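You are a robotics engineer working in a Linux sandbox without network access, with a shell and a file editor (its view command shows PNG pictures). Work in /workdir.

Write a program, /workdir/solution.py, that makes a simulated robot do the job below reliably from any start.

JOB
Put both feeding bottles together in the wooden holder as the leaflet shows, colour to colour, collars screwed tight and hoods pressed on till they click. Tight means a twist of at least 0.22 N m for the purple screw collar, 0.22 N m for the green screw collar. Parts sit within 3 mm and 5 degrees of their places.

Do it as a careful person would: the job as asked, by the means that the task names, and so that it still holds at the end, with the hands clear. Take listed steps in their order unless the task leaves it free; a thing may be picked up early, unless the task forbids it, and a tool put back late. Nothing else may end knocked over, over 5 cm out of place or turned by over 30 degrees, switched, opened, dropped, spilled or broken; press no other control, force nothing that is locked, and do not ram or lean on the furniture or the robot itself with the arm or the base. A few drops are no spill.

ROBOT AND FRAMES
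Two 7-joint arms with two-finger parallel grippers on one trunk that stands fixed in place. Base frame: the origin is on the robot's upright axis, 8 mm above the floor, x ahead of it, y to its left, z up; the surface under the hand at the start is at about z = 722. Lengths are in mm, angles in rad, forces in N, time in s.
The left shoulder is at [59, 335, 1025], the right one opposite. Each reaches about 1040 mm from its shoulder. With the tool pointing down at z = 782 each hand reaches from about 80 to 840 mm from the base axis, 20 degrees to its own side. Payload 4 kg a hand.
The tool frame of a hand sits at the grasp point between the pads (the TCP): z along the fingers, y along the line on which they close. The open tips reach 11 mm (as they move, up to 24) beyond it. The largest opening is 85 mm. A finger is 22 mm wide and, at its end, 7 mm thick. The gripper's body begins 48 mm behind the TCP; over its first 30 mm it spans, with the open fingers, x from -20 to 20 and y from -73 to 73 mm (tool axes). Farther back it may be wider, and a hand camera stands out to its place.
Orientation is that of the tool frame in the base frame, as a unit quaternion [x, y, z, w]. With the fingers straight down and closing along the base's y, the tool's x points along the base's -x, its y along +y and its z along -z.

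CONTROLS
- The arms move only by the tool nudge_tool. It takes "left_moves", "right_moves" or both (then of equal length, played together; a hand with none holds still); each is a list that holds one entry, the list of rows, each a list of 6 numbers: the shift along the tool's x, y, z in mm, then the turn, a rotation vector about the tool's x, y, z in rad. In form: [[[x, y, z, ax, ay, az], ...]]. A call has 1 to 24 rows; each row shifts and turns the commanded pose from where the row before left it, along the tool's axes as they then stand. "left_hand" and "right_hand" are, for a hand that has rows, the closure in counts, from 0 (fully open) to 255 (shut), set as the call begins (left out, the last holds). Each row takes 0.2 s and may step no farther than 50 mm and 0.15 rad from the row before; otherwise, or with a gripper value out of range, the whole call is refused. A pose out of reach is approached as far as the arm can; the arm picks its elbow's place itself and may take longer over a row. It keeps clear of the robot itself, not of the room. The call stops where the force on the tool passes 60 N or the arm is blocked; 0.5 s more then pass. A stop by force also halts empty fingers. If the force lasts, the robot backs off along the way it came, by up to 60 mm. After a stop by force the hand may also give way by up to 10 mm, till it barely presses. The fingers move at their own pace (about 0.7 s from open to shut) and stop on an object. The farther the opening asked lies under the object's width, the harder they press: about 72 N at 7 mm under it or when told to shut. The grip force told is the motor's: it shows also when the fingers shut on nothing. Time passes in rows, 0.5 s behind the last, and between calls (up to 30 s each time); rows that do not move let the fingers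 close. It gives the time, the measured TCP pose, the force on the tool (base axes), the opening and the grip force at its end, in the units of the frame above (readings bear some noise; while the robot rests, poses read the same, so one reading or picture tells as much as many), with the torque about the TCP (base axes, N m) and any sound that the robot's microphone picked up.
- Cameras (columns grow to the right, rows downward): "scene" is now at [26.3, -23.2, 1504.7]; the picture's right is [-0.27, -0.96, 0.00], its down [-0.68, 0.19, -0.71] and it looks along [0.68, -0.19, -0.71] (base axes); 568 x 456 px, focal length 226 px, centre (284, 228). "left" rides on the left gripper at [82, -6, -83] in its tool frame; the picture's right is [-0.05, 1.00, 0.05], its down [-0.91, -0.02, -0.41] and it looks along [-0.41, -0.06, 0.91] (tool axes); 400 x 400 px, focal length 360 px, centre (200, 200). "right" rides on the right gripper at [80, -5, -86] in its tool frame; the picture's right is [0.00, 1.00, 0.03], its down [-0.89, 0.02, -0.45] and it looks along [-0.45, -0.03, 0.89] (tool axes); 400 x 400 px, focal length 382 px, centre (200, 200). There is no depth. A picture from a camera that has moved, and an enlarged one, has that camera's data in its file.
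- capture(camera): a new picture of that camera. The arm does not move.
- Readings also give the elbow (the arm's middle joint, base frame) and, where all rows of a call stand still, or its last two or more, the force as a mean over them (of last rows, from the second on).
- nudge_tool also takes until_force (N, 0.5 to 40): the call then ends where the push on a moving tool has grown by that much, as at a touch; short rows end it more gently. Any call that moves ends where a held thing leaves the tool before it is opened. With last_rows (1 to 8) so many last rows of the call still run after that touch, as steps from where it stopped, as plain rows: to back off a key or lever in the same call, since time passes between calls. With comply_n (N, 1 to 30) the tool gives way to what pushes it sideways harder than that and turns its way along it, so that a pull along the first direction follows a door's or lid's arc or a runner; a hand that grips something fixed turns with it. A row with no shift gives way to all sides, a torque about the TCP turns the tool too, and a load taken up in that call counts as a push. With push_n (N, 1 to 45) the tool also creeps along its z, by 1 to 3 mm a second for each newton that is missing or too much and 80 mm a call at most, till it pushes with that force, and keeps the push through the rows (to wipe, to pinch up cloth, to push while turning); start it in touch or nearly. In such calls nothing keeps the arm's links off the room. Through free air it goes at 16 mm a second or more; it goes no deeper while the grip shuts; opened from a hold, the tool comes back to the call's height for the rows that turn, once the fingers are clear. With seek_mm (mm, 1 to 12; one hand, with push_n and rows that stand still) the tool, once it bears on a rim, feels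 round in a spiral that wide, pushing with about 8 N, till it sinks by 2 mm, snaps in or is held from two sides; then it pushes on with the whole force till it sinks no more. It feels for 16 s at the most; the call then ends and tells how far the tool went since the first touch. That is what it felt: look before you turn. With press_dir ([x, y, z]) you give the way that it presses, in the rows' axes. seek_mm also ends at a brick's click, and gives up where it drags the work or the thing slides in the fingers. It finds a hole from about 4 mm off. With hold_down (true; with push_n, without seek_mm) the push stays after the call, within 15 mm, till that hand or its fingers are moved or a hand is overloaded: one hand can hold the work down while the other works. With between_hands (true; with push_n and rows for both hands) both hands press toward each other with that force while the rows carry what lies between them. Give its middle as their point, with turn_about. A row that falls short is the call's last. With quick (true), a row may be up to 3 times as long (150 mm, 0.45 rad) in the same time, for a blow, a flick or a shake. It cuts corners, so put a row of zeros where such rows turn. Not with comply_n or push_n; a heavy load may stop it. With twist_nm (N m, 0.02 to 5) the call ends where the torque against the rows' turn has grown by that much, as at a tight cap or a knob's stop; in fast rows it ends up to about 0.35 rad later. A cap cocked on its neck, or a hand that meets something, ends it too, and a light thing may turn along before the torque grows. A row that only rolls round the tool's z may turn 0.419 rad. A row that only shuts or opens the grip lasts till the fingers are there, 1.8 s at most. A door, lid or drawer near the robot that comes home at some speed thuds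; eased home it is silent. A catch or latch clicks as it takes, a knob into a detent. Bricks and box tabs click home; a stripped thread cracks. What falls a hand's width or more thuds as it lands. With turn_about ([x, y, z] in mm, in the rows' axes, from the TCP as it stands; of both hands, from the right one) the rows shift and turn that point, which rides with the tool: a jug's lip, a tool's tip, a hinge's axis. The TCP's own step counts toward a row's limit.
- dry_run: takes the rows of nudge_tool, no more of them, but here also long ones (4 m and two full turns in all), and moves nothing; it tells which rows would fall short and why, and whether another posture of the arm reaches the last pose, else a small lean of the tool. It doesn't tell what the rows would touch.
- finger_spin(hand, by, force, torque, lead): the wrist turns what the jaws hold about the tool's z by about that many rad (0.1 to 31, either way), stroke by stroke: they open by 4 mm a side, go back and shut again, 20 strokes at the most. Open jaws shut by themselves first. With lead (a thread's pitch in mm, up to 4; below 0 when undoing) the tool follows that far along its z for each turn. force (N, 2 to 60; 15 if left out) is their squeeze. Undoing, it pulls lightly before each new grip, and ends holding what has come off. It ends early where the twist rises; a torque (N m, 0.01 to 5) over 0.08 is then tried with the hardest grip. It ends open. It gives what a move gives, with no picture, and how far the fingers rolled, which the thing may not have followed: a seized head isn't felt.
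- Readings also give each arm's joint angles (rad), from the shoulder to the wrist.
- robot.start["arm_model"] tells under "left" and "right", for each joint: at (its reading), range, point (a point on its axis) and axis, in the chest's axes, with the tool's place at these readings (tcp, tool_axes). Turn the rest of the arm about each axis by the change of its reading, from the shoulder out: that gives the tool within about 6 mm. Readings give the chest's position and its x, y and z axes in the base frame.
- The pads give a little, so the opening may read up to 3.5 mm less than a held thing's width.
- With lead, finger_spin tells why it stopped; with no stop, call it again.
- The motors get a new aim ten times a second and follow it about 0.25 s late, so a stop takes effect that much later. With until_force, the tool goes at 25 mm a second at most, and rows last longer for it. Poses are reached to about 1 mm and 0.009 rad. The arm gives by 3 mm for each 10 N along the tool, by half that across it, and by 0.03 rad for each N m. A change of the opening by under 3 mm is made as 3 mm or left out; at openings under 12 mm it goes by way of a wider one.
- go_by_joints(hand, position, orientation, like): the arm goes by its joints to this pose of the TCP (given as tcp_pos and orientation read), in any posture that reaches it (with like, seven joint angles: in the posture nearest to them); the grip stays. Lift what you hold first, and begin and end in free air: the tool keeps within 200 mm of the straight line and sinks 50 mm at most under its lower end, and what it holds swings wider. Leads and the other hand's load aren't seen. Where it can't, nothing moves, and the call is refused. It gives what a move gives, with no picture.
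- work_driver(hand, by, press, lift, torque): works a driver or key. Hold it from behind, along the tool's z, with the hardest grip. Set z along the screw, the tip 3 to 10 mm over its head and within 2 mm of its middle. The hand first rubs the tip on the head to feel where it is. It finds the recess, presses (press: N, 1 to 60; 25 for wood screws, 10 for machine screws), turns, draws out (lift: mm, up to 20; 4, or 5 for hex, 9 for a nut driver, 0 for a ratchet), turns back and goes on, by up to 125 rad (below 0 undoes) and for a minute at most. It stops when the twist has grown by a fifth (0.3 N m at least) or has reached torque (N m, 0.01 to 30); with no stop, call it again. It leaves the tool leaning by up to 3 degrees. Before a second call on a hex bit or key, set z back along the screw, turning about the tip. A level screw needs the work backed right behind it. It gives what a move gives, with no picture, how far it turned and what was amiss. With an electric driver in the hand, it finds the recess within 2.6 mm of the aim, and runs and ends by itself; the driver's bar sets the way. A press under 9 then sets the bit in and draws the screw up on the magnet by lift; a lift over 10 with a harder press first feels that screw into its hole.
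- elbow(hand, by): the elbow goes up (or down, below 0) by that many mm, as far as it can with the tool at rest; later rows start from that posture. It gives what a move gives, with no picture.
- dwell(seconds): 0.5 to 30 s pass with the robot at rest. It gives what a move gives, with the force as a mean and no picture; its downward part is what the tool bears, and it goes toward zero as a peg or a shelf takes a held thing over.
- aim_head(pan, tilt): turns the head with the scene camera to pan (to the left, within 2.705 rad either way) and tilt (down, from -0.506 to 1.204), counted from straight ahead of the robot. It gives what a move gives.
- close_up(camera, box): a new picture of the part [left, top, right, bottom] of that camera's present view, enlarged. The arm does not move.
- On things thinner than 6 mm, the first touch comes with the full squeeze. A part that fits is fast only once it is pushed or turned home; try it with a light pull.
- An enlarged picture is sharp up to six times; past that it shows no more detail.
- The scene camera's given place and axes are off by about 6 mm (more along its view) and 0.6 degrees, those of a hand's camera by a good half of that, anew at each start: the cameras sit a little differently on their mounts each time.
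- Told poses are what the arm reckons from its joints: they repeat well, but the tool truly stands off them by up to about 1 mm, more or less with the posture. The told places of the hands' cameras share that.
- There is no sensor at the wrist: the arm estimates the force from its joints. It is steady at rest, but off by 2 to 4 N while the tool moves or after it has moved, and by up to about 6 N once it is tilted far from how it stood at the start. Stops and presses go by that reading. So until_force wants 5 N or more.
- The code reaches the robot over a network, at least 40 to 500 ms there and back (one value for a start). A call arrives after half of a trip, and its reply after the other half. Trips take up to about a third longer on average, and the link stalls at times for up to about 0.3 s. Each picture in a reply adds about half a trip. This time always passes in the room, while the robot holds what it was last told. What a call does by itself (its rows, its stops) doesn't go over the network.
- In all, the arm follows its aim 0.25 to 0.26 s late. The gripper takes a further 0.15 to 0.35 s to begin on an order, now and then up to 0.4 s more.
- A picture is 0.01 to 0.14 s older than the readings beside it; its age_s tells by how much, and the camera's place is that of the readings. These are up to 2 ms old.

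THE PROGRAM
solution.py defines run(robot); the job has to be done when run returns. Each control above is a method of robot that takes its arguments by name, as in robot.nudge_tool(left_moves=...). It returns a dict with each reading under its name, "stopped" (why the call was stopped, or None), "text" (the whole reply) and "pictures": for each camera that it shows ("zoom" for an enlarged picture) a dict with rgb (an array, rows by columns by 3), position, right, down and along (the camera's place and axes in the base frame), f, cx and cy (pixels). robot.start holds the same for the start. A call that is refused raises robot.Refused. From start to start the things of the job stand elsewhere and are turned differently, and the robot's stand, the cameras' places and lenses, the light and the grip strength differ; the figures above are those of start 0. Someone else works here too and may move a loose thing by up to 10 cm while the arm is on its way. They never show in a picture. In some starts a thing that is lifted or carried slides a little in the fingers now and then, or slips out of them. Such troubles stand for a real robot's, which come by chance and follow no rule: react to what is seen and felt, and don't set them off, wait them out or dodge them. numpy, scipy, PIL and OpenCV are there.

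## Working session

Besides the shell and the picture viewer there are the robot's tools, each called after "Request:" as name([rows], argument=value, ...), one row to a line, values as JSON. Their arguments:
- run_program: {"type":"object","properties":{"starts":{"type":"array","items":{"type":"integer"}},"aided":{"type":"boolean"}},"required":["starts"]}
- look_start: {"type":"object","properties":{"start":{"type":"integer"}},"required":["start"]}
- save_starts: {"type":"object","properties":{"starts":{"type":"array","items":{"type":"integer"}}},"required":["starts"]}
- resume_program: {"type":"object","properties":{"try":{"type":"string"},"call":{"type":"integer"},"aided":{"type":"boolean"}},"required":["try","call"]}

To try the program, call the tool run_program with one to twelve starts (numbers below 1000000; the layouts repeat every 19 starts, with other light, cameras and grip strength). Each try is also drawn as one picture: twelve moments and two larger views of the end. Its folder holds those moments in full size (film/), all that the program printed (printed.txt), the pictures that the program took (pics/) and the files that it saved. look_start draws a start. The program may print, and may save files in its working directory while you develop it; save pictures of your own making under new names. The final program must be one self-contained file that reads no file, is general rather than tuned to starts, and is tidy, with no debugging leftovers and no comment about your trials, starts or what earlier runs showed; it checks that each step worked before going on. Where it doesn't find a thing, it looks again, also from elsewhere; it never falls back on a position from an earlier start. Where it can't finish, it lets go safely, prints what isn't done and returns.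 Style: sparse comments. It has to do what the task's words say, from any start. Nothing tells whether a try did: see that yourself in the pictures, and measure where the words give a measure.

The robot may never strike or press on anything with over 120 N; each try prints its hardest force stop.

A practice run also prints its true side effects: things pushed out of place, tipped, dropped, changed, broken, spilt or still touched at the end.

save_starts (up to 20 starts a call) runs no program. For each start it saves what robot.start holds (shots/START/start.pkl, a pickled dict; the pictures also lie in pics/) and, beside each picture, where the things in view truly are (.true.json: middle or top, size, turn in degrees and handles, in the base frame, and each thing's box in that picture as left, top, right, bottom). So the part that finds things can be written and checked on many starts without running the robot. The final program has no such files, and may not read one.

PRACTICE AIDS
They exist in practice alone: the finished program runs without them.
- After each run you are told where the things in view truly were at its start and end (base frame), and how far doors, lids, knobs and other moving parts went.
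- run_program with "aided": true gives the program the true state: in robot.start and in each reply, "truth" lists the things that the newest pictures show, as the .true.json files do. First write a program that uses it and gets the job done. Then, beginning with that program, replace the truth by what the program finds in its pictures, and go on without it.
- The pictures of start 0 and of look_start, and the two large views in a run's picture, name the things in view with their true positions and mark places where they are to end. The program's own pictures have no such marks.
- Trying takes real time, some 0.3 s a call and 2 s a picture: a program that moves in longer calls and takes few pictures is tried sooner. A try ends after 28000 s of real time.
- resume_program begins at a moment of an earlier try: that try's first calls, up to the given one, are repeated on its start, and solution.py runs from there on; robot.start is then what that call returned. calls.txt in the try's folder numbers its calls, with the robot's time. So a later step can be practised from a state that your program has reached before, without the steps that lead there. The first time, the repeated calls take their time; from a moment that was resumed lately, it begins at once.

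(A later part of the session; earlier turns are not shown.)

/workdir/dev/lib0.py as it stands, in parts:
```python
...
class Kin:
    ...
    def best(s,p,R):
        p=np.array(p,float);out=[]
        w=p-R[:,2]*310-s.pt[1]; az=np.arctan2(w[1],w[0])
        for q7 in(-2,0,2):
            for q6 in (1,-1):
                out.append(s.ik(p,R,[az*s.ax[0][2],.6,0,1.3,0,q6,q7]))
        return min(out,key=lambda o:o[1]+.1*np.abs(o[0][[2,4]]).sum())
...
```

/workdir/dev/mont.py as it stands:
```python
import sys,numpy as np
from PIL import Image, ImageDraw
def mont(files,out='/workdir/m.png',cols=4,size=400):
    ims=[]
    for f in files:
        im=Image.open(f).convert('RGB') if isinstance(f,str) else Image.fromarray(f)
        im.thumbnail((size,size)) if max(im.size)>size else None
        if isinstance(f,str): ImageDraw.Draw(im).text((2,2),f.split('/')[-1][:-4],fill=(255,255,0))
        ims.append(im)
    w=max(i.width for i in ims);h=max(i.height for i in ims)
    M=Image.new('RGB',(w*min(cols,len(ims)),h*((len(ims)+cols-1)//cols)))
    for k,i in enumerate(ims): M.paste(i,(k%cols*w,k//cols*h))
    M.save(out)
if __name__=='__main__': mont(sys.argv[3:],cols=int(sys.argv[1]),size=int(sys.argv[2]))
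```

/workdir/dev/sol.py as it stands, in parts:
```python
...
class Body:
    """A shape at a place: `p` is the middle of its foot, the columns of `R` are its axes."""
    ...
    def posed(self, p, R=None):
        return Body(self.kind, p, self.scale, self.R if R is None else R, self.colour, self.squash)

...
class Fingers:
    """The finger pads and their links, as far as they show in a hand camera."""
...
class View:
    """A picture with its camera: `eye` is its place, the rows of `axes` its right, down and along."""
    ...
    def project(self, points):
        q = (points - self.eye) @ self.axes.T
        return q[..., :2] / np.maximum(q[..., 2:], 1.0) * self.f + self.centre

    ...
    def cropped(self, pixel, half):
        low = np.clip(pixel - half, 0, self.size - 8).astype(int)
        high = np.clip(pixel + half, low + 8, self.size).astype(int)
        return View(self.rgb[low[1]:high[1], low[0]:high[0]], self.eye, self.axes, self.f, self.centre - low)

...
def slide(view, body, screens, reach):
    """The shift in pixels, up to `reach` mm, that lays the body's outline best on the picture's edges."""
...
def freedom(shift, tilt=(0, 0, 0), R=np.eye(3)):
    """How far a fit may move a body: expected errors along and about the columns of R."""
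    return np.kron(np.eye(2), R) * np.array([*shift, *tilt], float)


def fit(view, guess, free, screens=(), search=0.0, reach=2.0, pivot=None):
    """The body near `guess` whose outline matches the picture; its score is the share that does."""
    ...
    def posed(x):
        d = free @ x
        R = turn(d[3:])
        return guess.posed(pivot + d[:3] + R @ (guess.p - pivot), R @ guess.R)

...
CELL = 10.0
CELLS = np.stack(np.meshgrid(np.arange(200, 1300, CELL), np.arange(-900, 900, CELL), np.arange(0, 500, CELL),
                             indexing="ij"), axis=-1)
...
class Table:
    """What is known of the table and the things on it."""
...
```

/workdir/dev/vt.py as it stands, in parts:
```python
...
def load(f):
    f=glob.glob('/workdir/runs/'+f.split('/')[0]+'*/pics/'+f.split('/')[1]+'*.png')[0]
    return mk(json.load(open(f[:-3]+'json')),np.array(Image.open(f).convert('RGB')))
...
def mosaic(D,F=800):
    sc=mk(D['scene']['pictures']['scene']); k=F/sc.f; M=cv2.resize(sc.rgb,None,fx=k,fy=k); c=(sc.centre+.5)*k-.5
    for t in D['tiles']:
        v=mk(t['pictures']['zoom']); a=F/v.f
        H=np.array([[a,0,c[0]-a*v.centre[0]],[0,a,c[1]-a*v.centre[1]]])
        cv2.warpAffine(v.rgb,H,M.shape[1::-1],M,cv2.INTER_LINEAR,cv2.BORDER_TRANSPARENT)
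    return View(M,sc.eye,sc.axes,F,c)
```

Request:
run_program(starts=[1,2,4], aided=true)

```text
start 1: the program ran to its end; ended at 994 s after 616 calls; force stops 0; side effects: none; picture: runs/025_start1/film.png
truly, at the start (base frame, mm): bottle holder middle [652.0, -223.0, 741.0], turned 103.0 degrees; purple feeding bottle middle [846.0, -485.0, 782.0], turned -159.0 degrees; vent insert middle [539.0, 9.0, 734.0], turned -45.0 degrees; vent tube middle [783.0, 205.0, 777.0], turned -17.0 degrees; latex teat middle [747.0, -266.0, 746.0], turned -39.0 degrees; green feeding bottle middle [636.0, 215.0, 782.0], turned 92.0 degrees; vent insert middle [542.0, -391.0, 734.0], turned 79.0 degrees; vent tube middle [758.0, 165.0, 777.0], turned 129.0 degrees; latex teat middle [498.0, 281.0, 746.0], turned 151.0 degrees; purple screw collar middle [475.0, 73.0, 733.0], turned -77.0 degrees; purple bottle hood middle [656.0, 0.0, 750.0], turned -172.0 degrees; green screw collar middle [462.0, -345.0, 733.0], turned -68.0 degrees; green bottle hood middle [605.0, 347.0, 750.0], turned 25.0 degrees; tube stand middle [771.0, 185.0, 741.0], turned -122.0 degrees
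truly, at the end (base frame, mm): bottle holder middle [652.0, -223.0, 741.0], turned 103.0 degrees; purple feeding bottle middle [642.0, -176.0, 792.0], turned -170.0 degrees; vent insert middle [642.0, -177.0, 851.0], turned -60.0 degrees; vent tube middle [642.0, -177.0, 823.0], turned -75.0 degrees; latex teat middle [662.0, -269.0, 873.0], turned 97.0 degrees; green feeding bottle middle [662.0, -269.0, 792.0], turned 32.0 degrees; vent insert middle [662.0, -269.0, 851.0], turned 79.0 degrees; vent tube middle [663.0, -269.0, 823.0], turned 100.0 degrees; latex teat middle [642.0, -178.0, 876.0], turned 109.0 degrees; purple screw collar middle [475.0, 73.0, 733.0], turned -77.0 degrees; purple bottle hood middle [656.0, 0.0, 750.0], turned -172.0 degrees; green screw collar middle [462.0, -345.0, 733.0], turned -68.0 degrees; green bottle hood middle [605.0, 347.0, 750.0], turned 25.0 degrees
While placing the teat of the purple bottle: the teat is not in its seat
While placing the tube of the purple bottle: the tube is out of reach
While placing the tube of the purple bottle: the tube is out of reach
While placing the tube of the purple bottle: the tube is out of reach
While placing the tube of the purple bottle: the tube is out of reach
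While placing the tube of the purple bottle: the tube is out of reach
While placing the tube of the purple bottle: the tube is nowhere to be seen
While placing the tube of the purple bottle: the tube is out of reach
While placing the tube of the purple bottle: the tube is out of reach
Not done: placing the tube of the purple bottle, placing the teat of the purple bottle, placing the green collar, fastening the green collar, placing the purple collar, fastening the purple collar, placing the green hood, fastening the green hood, placing the purple hood, fastening the purple hood
real 854 cpu 109

start 2: the program ran to its end; ended at 133 s after 75 calls; force stops 0; side effects: none; picture: runs/025_start2/film.png
truly, at the start (base frame, mm): bottle holder middle [701.0, -307.0, 751.0], turned 97.0 degrees; purple feeding bottle middle [500.0, 247.0, 791.0], turned -92.0 degrees; vent insert middle [783.0, 171.0, 743.0], turned 25.0 degrees; vent tube middle [708.0, 346.0, 786.0], turned 176.0 degrees; latex teat middle [537.0, -115.0, 755.0], turned 6.0 degrees; green feeding bottle middle [583.0, -537.0, 791.0], turned 170.0 degrees; vent insert middle [510.0, -38.0, 743.0], turned -46.0 degrees; vent tube middle [707.0, 300.0, 786.0], turned -128.0 degrees; latex teat middle [631.0, -78.0, 755.0], turned -176.0 degrees; purple screw collar middle [628.0, 14.0, 743.0], turned 172.0 degrees; purple bottle hood middle [566.0, 258.0, 759.0], turned 109.0 degrees; green screw collar middle [466.0, -257.0, 743.0], turned -172.0 degrees; green bottle hood middle [676.0, 204.0, 759.0], turned -51.0 degrees
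truly, at the end (base frame, mm): bottle holder middle [701.0, -307.0, 751.0], turned 97.0 degrees; purple feeding bottle middle [500.0, 247.0, 791.0], turned -92.0 degrees; vent insert middle [783.0, 171.0, 743.0], turned 25.0 degrees; vent tube middle [708.0, 346.0, 786.0], turned 176.0 degrees; latex teat middle [537.0, -115.0, 755.0], turned 6.0 degrees; green feeding bottle middle [583.0, -537.0, 791.0], turned 170.0 degrees; vent insert middle [510.0, -38.0, 743.0], turned -46.0 degrees; vent tube middle [707.0, 300.0, 786.0], turned -128.0 degrees; latex teat middle [631.0, -78.0, 755.0], turned -176.0 degrees; purple screw collar middle [628.0, 14.0, 743.0], turned 172.0 degrees; purple bottle hood middle [566.0, 258.0, 759.0], turned 109.0 degrees; green screw collar middle [466.0, -257.0, 743.0], turned -172.0 degrees; green bottle hood middle [676.0, 204.0, 759.0], turned -51.0 degrees
While checking the left camera: the left camera lost sight of its mark
While checking the left camera: the left camera lost sight of its mark
While checking the left camera: the left camera lost sight of its mark
While checking the left camera: the left camera lost sight of its mark
While checking the left camera: the left camera lost sight of its mark
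While checking the left camera: the left camera lost sight of its mark
While checking the left camera: the left camera lost sight of its mark
While checking the left camera: the left camera lost sight of its mark
Not done: checking the left camera, checking the right camera, placing the green bottle, placing the purple bottle, placing the insert of the green bottle, placing the insert of the purple bottle, placing the tube of the green bottle, placing the tube of the purple bottle, placing the teat of the green bottle, placing the teat of the purple bottle, placing the green collar, fastening the green collar, placing the purple collar, fastening the purple collar, placing the green hood, fastening the green hood, placing the purple hood, fastening the purple hood
real 123 cpu 28

start 4: the program ran to its end; ended at 677 s after 363 calls; force stops 0; side effects: none; picture: runs/025_start4/film.png
truly, at the start (base frame, mm): bottle holder middle [688.0, -16.0, 756.0], turned 12.0 degrees; purple feeding bottle middle [550.0, 350.0, 797.0], turned 112.0 degrees; vent insert middle [776.0, 202.0, 748.0], turned 18.0 degrees; vent tube middle [668.0, 181.0, 792.0], turned -78.0 degrees; latex teat middle [715.0, 343.0, 760.0], turned 41.0 degrees; green feeding bottle middle [619.0, -260.0, 797.0], turned 9.0 degrees; vent insert middle [669.0, -153.0, 748.0], turned 37.0 degrees; vent tube middle [703.0, 147.0, 792.0], turned -9.0 degrees; latex teat middle [576.0, 250.0, 760.0], turned -83.0 degrees; purple screw collar middle [639.0, -371.0, 747.0], turned -122.0 degrees; purple bottle hood middle [515.0, -193.0, 764.0], turned 128.0 degrees; green screw collar middle [488.0, 103.0, 747.0], turned -151.0 degrees; green bottle hood middle [721.0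, -267.0, 764.0], turned -157.0 degrees; tube stand middle [685.0, 164.0, 756.0], turned -44.0 degrees
truly, at the end (base frame, mm): bottle holder middle [688.0, -17.0, 756.0], turned 12.0 degrees; purple feeding bottle middle [735.0, -7.0, 807.0], turned 38.0 degrees; vent insert middle [736.0, -7.0, 868.0], turned 63.0 degrees; vent tube middle [736.0, -6.0, 839.0], turned -57.0 degrees; latex teat middle [735.0, -9.0, 892.0], turned 33.0 degrees; green feeding bottle middle [641.0, -26.0, 807.0], turned 37.0 degrees; vent insert middle [640.0, -26.0, 868.0], turned 43.0 degrees; vent tube middle [640.0, -25.0, 839.0], turned -25.0 degrees; latex teat middle [576.0, 250.0, 760.0], turned -83.0 degrees; purple screw collar middle [639.0, -371.0, 747.0], turned -122.0 degrees; purple bottle hood middle [515.0, -193.0, 764.0], turned 128.0 degrees; green screw collar middle [488.0, 103.0, 747.0], turned -151.0 degrees; green bottle hood middle [721.0, -267.0, 764.0], turned -157.0 degrees
While placing the teat of the purple bottle: the teat is not in its seat
While placing the purple bottle: the bottle is not where it was seen
While placing the purple bottle: the bottle is not where it was seen
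While placing the purple bottle: the bottle is out of reach
While placing the purple bottle: the bottle is not where it was seen
While placing the purple bottle: the bottle is not where it was seen
While placing the purple bottle: the bottle is not where it was seen
While placing the purple bottle: the bottle is not where it was seen
While placing the purple bottle: the bottle is not where it was seen
Not done: placing the purple bottle, placing the insert of the purple bottle, placing the tube of the purple bottle, placing the teat of the purple bottle, placing the teat of the green bottle, placing the purple collar, fastening the purple collar, placing the green collar, fastening the green collar, placing the purple hood, fastening the purple hood, placing the green hood, fastening the green hood
real 682 cpu 102
```

```bash
cd /workdir; dev/lg 025_start2 0 30 | cut -c1-200; echo; n=$(grep -m1 TROUBLE runs/025_start4/log.txt | cut -d' ' -f1); dev/lg 025_start4 $((n-16)) $((n+50)) | grep -v "read_overview"; echo; n=$(grep -m1 TROUBLE runs/025_start1/log.txt | cut -d' ' -f1); dev/lg 025_start1 $((n-12)) $((n+30)) | grep -v read_over
```

```text
7 read_overview -> holder/[696.8 -319.4 728. ]^0.00:0.00 stand/[699.1 322.8 728.3]^0.00:0.29 teat/[531.2 -120.3 728. ]^0.00:0.55 teat/[626. -83.1 728. ]^0.00:0.57 collar/
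7 t=17 calibrate left
9 fit insert 0.37 p [497.4 -29.25 694.28] moved [-11.92 17.29 -61.96] lean 0.000 ERR (([-12.6 , 8.75, -38.72]), 0)
9 TROUBLE in calibrate the left camera lost sight of its mark
9 t=25 recover True
16 read_overview -> holder/[696.3 -314.9 728. ]^0.00:0.00 stand/[699.1 321.6 728.2]^0.00:0.32 teat/[531.6 -120.2 728. ]^0.00:0.56 teat/[625.9 -82.9 728. ]^0.00:0.57 colla
16 t=32 calibrate left
18 fit insert 0.36 p [498.07 -30.34 697.84] moved [-11.59 15.94 -58.37] lean 0.000 ERR (([-11.93, 7.66, -35.16]), 0)
18 TROUBLE in calibrate the left camera lost sight of its mark
18 t=39 recover False
25 read_overview -> holder/[697. -319.3 728. ]^0.00:0.00 stand/[698.9 322.1 728.2]^0.00:0.27 teat/[531.7 -120.1 728. ]^0.00:0.58 teat/[626. -82.6 728. ]^0.00:0.58 collar/
25 t=46 calibrate left
27 fit insert 0.35 p [498.07 -30.2 697.01] moved [-11.56 15.92 -59.17] lean 0.000 ERR (([-11.93, 7.8 , -35.99]), 0)
27 TROUBLE in calibrate the left camera lost sight of its mark
27 t=54 recover False

199 grip -> left asked 22.9 got 23.6 F 7
200 t=384 put_on left purple
203 fit insert 0.82 p [735.63 -6.67 859.43] moved [0.25 1.45 0.49] lean 0.000 ERR (([-0.37, -0.67, 1.17]), 0)
204 fit teat 0.73 p [704.65 -7.96 910.06] moved [-0.31 -0.04 0.23] lean 0.004 ERR (([-0.26, 0.09, 1.44]), 0)
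209 lower -> short 0.2 off [-0.26 0.17] F [0. 1.1 2.2]
212 fit teat 0.87 p [735.3 -7.01 876.17] moved [-0.33 -0.35 7.49] lean 0.006 ERR (([-0.84, 0.01, -0.45]), 0)
212 seated -> False
212 TROUBLE in put_on the teat is not in its seat
212 t=399 recover True
222 t=407 review purple
224 fit teat 0.33 p [942.05 -71.06 868.47] moved [-1.88 6.99 -0.21] lean 0.008 ERR (([205.96, -64.21, -8.15]), 0)
224 seated -> False
226 fit tube 0.30 p [944.02 -80.07 790.32] moved [0.1 -2.03 -0.5 ] lean 0.091 ERR (([208.43, -68.69, -0.22]), 0)
226 seated -> False
228 fit insert 0.22 p [946.31 -72.51 859.75] moved [1.38 5.83 0.81] lean 0.014 ERR (([210.21, -65.61, 1.48]), 0)
228 seated -> False
230 fit bottle 0.12 p [946.2 -76.35 747.04] moved [1.63 0.48 -0.95] lean 0.013 ERR (([209.49, -69.71, -0.6 ]), 0)
230 seated -> False
230 t=430 add bottle purple
230 carry -> ((1.85 right 0.90 1.57 0.00) 1.59)
230 t=430 pick right bottle/purple[746.2 -7. 738.3]^0.00 1.57 0.90
235 fit bottle 0.35 p [745.26 36.39 763.57] moved [-0.97 43.35 25.28] lean 1.571 ERR (([21.69, -14.66, -43.46]), 0)
235 TROUBLE in pick the bottle is not where it was seen
235 t=448 recover True
245 t=459 add bottle purple
245 carry -> ((5.16 right 0.90 1.57 0.26) 4.05)
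245 carry -> ((0.36 left 0.30 5.76 5.50) 0.17)
245 t=459 pick left bottle/purple[746.5 -7. 738.3]^0.00 5.76 0.30
249 fit bottle 0.29 p [699.93 -34.35 763.61] moved [-46.53 -27.33 25.33] lean 1.571 ERR (([20.06, -5.26, -47.39]), 11)
249 TROUBLE in pick the bottle is not where it was seen
249 t=475 recover False
259 t=484 add bottle purple

248 grip -> right asked 22.1 got 24.2 F 8
249 t=455 put_on right purple
251 fit insert 0.89 p [642.14 -176.92 841.67] moved [0.57 0.37 -0.13] lean 0.000 ERR (([0.14, 0.09, 0.14]), 0)
252 fit teat 0.81 p [620.01 -155.92 926.27] moved [0.09 0.39 -1.12] lean 0.019 ERR (([-0.66, 0.31, -1.94]), 0)
257 lower -> short 0.1 off [-0.33 0.04] F [0.2 1.2 -0.6]
260 fit teat 0.88 p [641.95 -176.6 853.13] moved [-0.19 0.32 1.85] lean 0.086 ERR (([0.24, -0.44, -1.16]), 5)
260 seated -> False
260 TROUBLE in put_on the teat is not in its seat
260 t=468 recover True
270 t=475 review purple
272 fit teat 0.81 p [641.56 -176.8 853.25] moved [-0.57 0.12 1.97] lean 0.082 ERR (([0.01, -0.53, -1.03]), 5)
272 seated -> False
274 fit tube 0.00 p [642.14 -176.92 775.49] moved [0. 0. 0.] lean 0.000 ERR (([0.14, 0.08, -0.15]), 0)
274 seated -> False
276 fit insert 0.88 p [641.92 -176.6 842.55] moved [0.19 -0.01 0.75] lean 0.051 ERR (([-0.47, 0.12, 1.01]), 0)
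276 seated -> True
276 t=488 add tube purple
284 t=495 sweep (tube None)
```

```bash
cd /workdir && ls runs/025_start2/pics | head -12; ls runs/025_start4/pics | wc -l; python3 dev/mont.py 3 400 runs/025_start2/f0009_insert.png runs/025_start4/f0212_teat.png runs/025_start1/f0260_teat.png
```

```text
000_left.json
000_left.png
000_right.json
000_right.png
000_scene.json
000_scene.png
006_scene.json
006_scene.png
007_zoom.json
007_zoom.png
008_zoom.json
008_zoom.png
298
```

View /workdir/m.png

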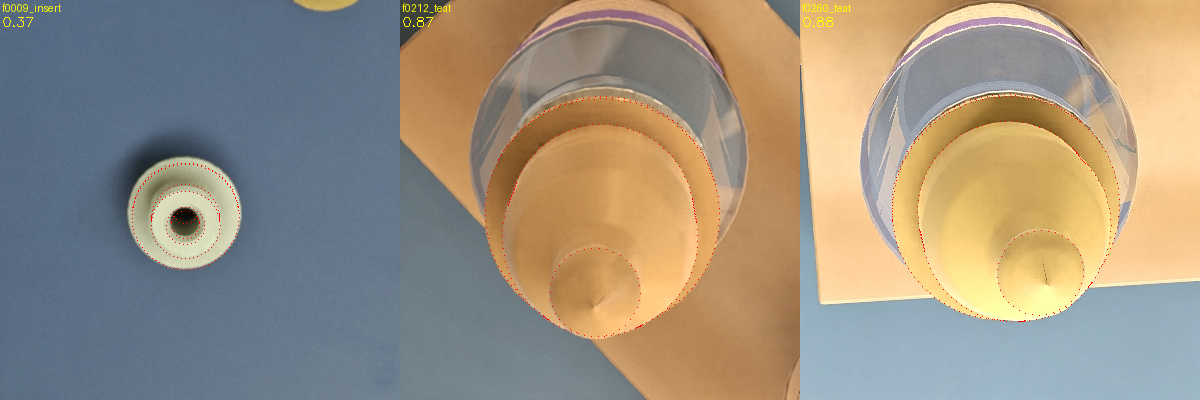

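```bash
cd /workdir && cat dev/vt.py; ls runs/025_start2/pics | grep png | head -12 | tr '\n' ' '; cat runs/025_start2/pics/007_zoom.json; head -12 runs/025_start2/calls.txt; grep -m1 read_over runs/025_start2/log.txt | sed 's/  */ /g'
```

```text
from sol import *
import json,pickle,glob
from PIL import Image
from mont import mont
np.set_printoptions(precision=2,suppress=True,linewidth=170)
def mk(c,rgb=None):
    A=np.array([c['right'],c['down'],c['along']]); u,_,vt=np.linalg.svd(A)
    return View(c['rgb'] if rgb is None else rgb,np.array(c['position'],float),u@vt,c['f'],[c['cx']-.5,c['cy']-.5])
def load(f):
    f=glob.glob('/workdir/runs/'+f.split('/')[0]+'*/pics/'+f.split('/')[1]+'*.png')[0]
    return mk(json.load(open(f[:-3]+'json')),np.array(Image.open(f).convert('RGB')))
def draw(v,bodies,screens=(),k=1,txt=None,col=(255,0,0)):
    im=cv2.resize(v.rgb,None,fx=k,fy=k,interpolation=cv2.INTER_CUBIC)
    for b in bodies:
        for u in outline(v,b,screens)[1]:
            x,y=np.round((u+.5)*k-.5).astype(int); im[y,x]=col
    if txt: cv2.putText(im,txt,(2,12),0,.4,(255,255,0))
    return im
def resid(v,b,screens=(),reach=1.2):
    "per profile feature: signed radial residual etc"
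    P,px,n=outline(v,b,screens); f=v.mm_per_pixel(b.middle); o,c=nearest_edges(v,px,n,reach/f); return b.local(P),px+n*o[:,None],n,c
def section(v,b,k=10,pad=3):
    "resample the picture on the plane through the axis"
    side=unit(np.cross(b.axis,v.eye-b.p)); R=b.shape.radius+pad; H=b.shape.height+pad
    r,z=np.meshgrid(np.arange(-R,R,1/k),np.arange(H,-pad,-1/k))
    uv=v.project(b.p+b.scale*(r[...,None]*side+z[...,None]*b.axis)).astype(np.float32)
    im=cv2.remap(v.rgb,uv,None,cv2.INTER_CUBIC)
    for sg in(1,-1):
        pts=np.c_[(sg*b.shape.outer[:,0]+R)*k,(H-b.shape.outer[:,1])*k]
        if sg>0: cv2.polylines(im,[np.round(pts).astype(np.int32)],False,(255,0,0))
    for zz in range(0,int(H),5): im[int((H-zz)*k),:6 if zz%10 else 14]=(255,255,0)
    return im
def data(n,r='019'): return pickle.load(open(glob.glob('/workdir/runs/%s_start%d/data.pkl'%(r,n))[0],'rb'))
def calib(views,g):
    obs=[]
    for v in views:
        b=fit(v,g,freedom((8,8,8),(.01,.01,0)),search=12); ray=b.p-v.eye
        b=max([fit(v,b.posed(b.p+k*(b.middle-v.eye),np.eye(3)),freedom((8,8,8),(.005,.005,0)),reach=.6) for k in(-.03,-.015,0,.015,.03)],key=lambda b:b.score)
        obs.append((v.eye,v.axes,b.middle))
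    def res(x):
        r=[x[:3]/2.5,x[3:6]/.005,[(x[9]-1)/.05]]
        for eye,A,m in obs:
            d=A@(eye+A.T@x[:3]+A.T@turn(x[3:6])@A@(m-eye)*x[9]-x[6:9]); ray=unit(A@(m-eye)); dd=d@ray
            r+=[(d-dd*ray)/.25,[dd/.7]]
        return np.concatenate(r)
    x=least_squares(res,np.r_[np.zeros(6),g.middle,1],x_scale=[1,1,1,.003,.003,.003,1,1,1,.003],loss='soft_l1').x
    b=Body(g.kind,x[6:9]-UP*g.shape.height/2*g.scale*x[9],g.scale*x[9])
    return x,b
def fixv(v,x): return View(v.rgb,v.eye+v.axes.T@x[:3],turn(x[3:6]).T@v.axes,v.f,v.centre)
def kind_of(o): return [k for k in('holder','stand','hood','insert','tube','teat','collar','bottle','leaflet','vase','case') if k in o['name']][0]
def body_of(o,s):
    k=kind_of(o); return Body(k,[*o['centre'][:2],o['foot_top_z'][0]],s,turn(UP*np.radians(o['yaw'])) if k in('holder','stand') else None,([c for c in COLOURS if c in o['name']]+[None])[0])
def groups(kind): return [(n,Body(*b),[View(*v) for v in V]) for n,b,V in pickle.load(open('/workdir/dev/groups.pkl','rb')) if b[0]==kind]
def mosaic(D,F=800):
    sc=mk(D['scene']['pictures']['scene']); k=F/sc.f; M=cv2.resize(sc.rgb,None,fx=k,fy=k); c=(sc.centre+.5)*k-.5
    for t in D['tiles']:
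        v=mk(t['pictures']['zoom']); a=F/v.f
        H=np.array([[a,0,c[0]-a*v.centre[0]],[0,a,c[1]-a*v.centre[1]]])
        cv2.warpAffine(v.rgb,H,M.shape[1::-1],M,cv2.INTER_LINEAR,cv2.BORDER_TRANSPARENT)
    return View(M,sc.eye,sc.axes,F,c)
000_left.png 000_right.png 000_scene.png 006_scene.png 007_zoom.png 008_zoom.png 009_zoom.png 012_zoom.png 017_scene.png 018_zoom.png 019_zoom.png 020_zoom.png {"position": [23.2, -0.2, 1495.2], "right": [-0.002, -1.0, 0.0], "down": [-0.7835, 0.0016, -0.6214], "along": [0.6214, -0.0012, -0.7835], "f": 800.7, "cx": 565.2, "cy": 276.3, "age_s": 0.048}1 1.1 s aim_head
2 9.2 s go_by_joints
3 17.1 s go_by_joints
4 17.2 s capture
5 17.4 s close_up
6 17.5 s close_up
7 17.7 s close_up
8 24.8 s go_by_joints
9 24.9 s close_up
10 26.5 s nudge_tool
11 27.7 s nudge_tool
12 31.8 s go_by_joints
7 read_overview -> holder/[ 696.8 -319.4 728. ]^0.00:0.00 stand/[699.1 322.8 728.3]^0.00:0.29 teat/[ 531.2 -120.3 728. ]^0.00:0.55 teat/[626. -83.1 728. ]^0.00:0.57 collar/purple[621.6 10.9 728. ]^0.00:0.54 collar/green[ 457.9 -264.6 728. ]^0.00:0.53 bottle/green[ 575.5 -543.1 728. ]^0.00:0.36 insert/[503.5 -42.1 728. ]^0.00:0.69 insert/[779.4 169. 728. ]^0.00:0.64 bottle/purple[493.7 244.6 728. ]^0.00:0.41 hood/green[670.3 201.3 728. ]^0.00:0.45 tube/[697.1 296.9 734. ]^0.00:0.60 tube/[699. 343.9 734. ]^0.00:0.56 hood/purple[557.4 259.1 728. ]^0.00:0.51
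```

```bash
cd /workdir/dev && cat >> vt.py <<'EOF'
def rundir(r): return glob.glob('/workdir/runs/%s*'%r)[0] if '_' not in r else '/workdir/runs/'+r
def refit(r,n):
    "view, first guess, best body, screens of a logged fit"
    d=rundir(r); (eye,axes,f,c),L=pickle.load(open(d+'/f%04d.pkl'%n,'rb'))
    ov=np.array(Image.open(glob.glob(d+'/f%04d_*.png'%n)[0]))[...,:3].astype(int); best=None
    for j in glob.glob(d+'/pics/*.json'):
        if 'true' in j: continue
        J=json.load(open(j))
        if abs(J['f']-f)<.2 and abs(J['cx']-.5-c[0])<.2 and abs(J['cy']-.5-c[1])<.2:
            im=np.array(Image.open(j[:-4]+'png').convert('RGB')); e=abs(im-ov).mean()
            if best is None or e<best[0]: best=e,im
    B=[Body(*x) if isinstance(x[0],str) else Fingers(*x) for x in L]
    return View(best[1],eye,axes,f,c),B[0],B[1],B[2:]
def overviews(r):
    "the mosaics of a run"
    out=[]
    for j in sorted(glob.glob(rundir(r)+'/pics/*.json'),key=lambda s:int(s.split('/')[-1].split('_')[0])):
        if 'true' in j or '/000_' in j: continue
        J=json.load(open(j))
        if J['position'][2]<1400: continue
        J['rgb']=np.array(Image.open(j[:-4]+'png').convert('RGB'))
        if 'scene' in j: out.append({'scene':{'pictures':{'scene':J}},'tiles':[]})
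        else: out[-1]['tiles'].append({'pictures':{'zoom':J}})
    out=[mosaic(D) for D in out if D['tiles']]
    return [v.cropped(v.project(np.array([720,-60,730.])),np.array([720,330])) for v in out]
def table_of(r,n):
    S=pickle.load(open(rundir(r)+'/state%04d.pkl'%n,'rb')); t=Table(); B=lambda x:x and Body(*x)
    t.z=S['z']; t.scale=S['scale']; t.rim=S['rim']; t.holder=B(S['holder']); t.stand=B(S['stand'])
    t.loose=[B(b) for b in S['loose']]; t.stacks={c:[B(b) for b in s] for c,s in S['stacks'].items()}
    f=np.unpackbits(S['clutter'])[:CELLS[...,0].size].reshape(CELLS.shape[:3])>0; t.clutter=ndimage.distance_transform_edt(~f)*CELL-CELL/2
    return t,S
def save(im,f='/workdir/m.png'): Image.fromarray(im).save(f)
EOF
python3 - <<'EOF'
from vt import *
v,g,b,sc=refit('025_start2',9)
g=Body('insert',[503.5,-42.1,728],1.0)
free=freedom((10,10,10),(.005,.005,0))
for k in np.linspace(-.09,.09,10):
    G=g.posed(g.p+k*(g.middle-v.eye)); f=fit(v,G,free,sc,42,1.2); f2=fit(v,G,free,sc,42,2.5); print('%.2f'%k,slide(v,G,sc,42),'%.2f'%f.score,f.p,'%.2f'%f2.score,f2.p)
O=overviews('025_start4'); print(len(O)); save(O[1].rgb)
EOF
ls ../runs/025_start4/state*
```

```text
-0.09 [-17.82  11.88] 0.20 [510.78 -41.39 761.86] 0.72 [502.64 -33.4  714.57]
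-0.07 [-17.43  17.43] 0.27 [507.02 -38.29 746.82] 0.27 [506.93 -37.9  745.84]
-0.05 [-17.07  17.07] 0.27 [506.77 -38.09 745.71] 0.26 [506.7  -37.52 744.23]
-0.03 [-16.72  16.72] 0.27 [506.49 -37.85 744.36] 0.24 [505.04 -35.69 732.66]
-0.01 [-16.38  16.38] 0.25 [505.77 -37.27 741.1 ] 0.73 [502.53 -33.31 714.07]
0.01 [-21.4   16.05] 0.25 [503.58 -33.93 725.58] 0.73 [502.51 -33.29 713.96]
0.03 [-20.99  15.74] 0.30 [501.62 -32.55 717.73] 0.73 [502.49 -33.27 713.85]
0.05 [-20.59  15.44] 0.29 [500.92 -31.98 714.11] 0.73 [502.45 -33.23 713.68]
0.07 [-20.2   15.15] 0.36 [497.41 -29.35 694.38] 0.73 [502.42 -33.21 713.55]
0.09 [-19.83  14.88] 0.36 [497.23 -29.26 693.49] 0.37 [499.15 -31.37 700.55]
12
../runs/025_start4/state0020.pkl
../runs/025_start4/state0031.pkl
../runs/025_start4/state0058.pkl
../runs/025_start4/state0083.pkl
../runs/025_start4/state0108.pkl
../runs/025_start4/state0130.pkl
../runs/025_start4/state0160.pkl
../runs/025_start4/state0186.pkl
```

View /workdir/m.png

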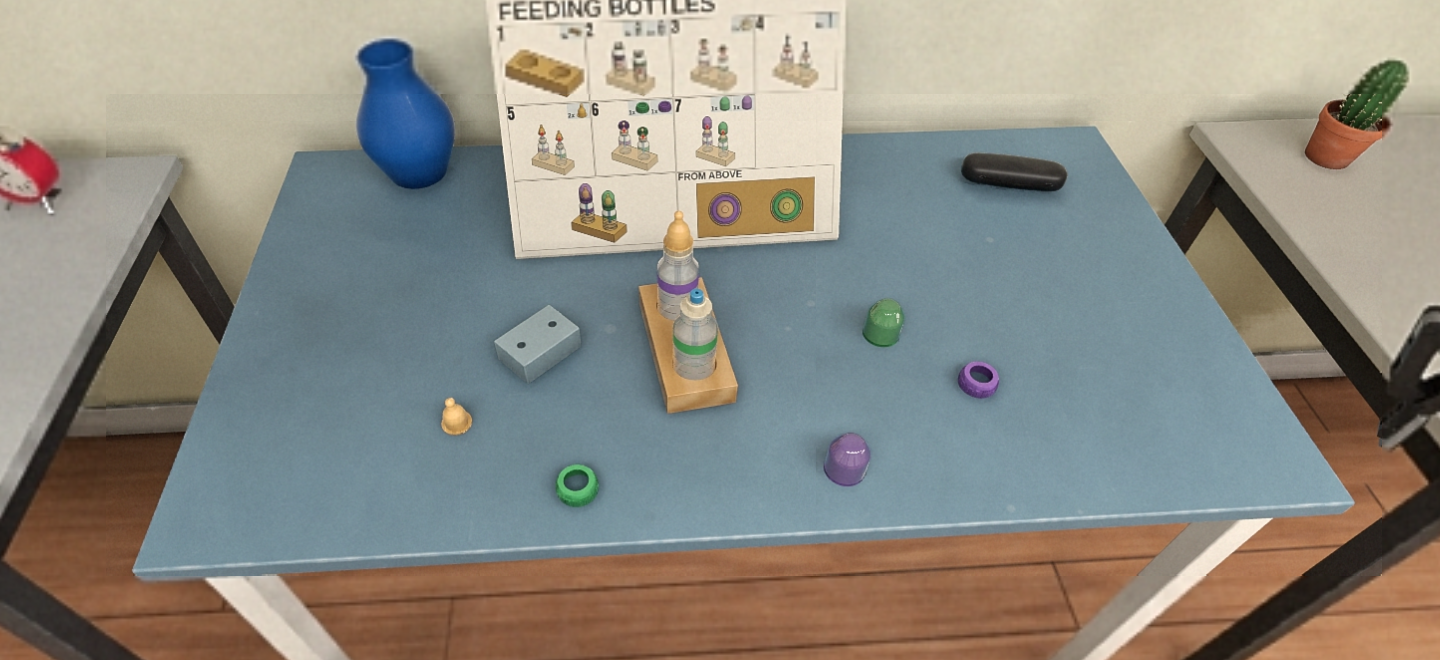

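```bash
cd /workdir && ls runs/025_start1/film start0/pics pics | tr '\n' ' '; python3 -c "
from PIL import Image
im=Image.open('runs/025_start1/film.png'); print(im.size); w,h=im.size; im.crop((0,int(h*.55),w,h)).save('m.png')"
```

```text
pics:  runs/025_start1/film: 00_0s.png 01_56s.png 02_122s.png 03_174s.png 04_272s.png 05_422s.png 06_556s.png 07_672s.png 08_738s.png 09_799s.png 10_926s.png 11_994s.png  start0/pics: 000_left.json 000_left.png 000_right.json 000_right.png 000_scene.json 000_scene.png (1280, 1000)
```

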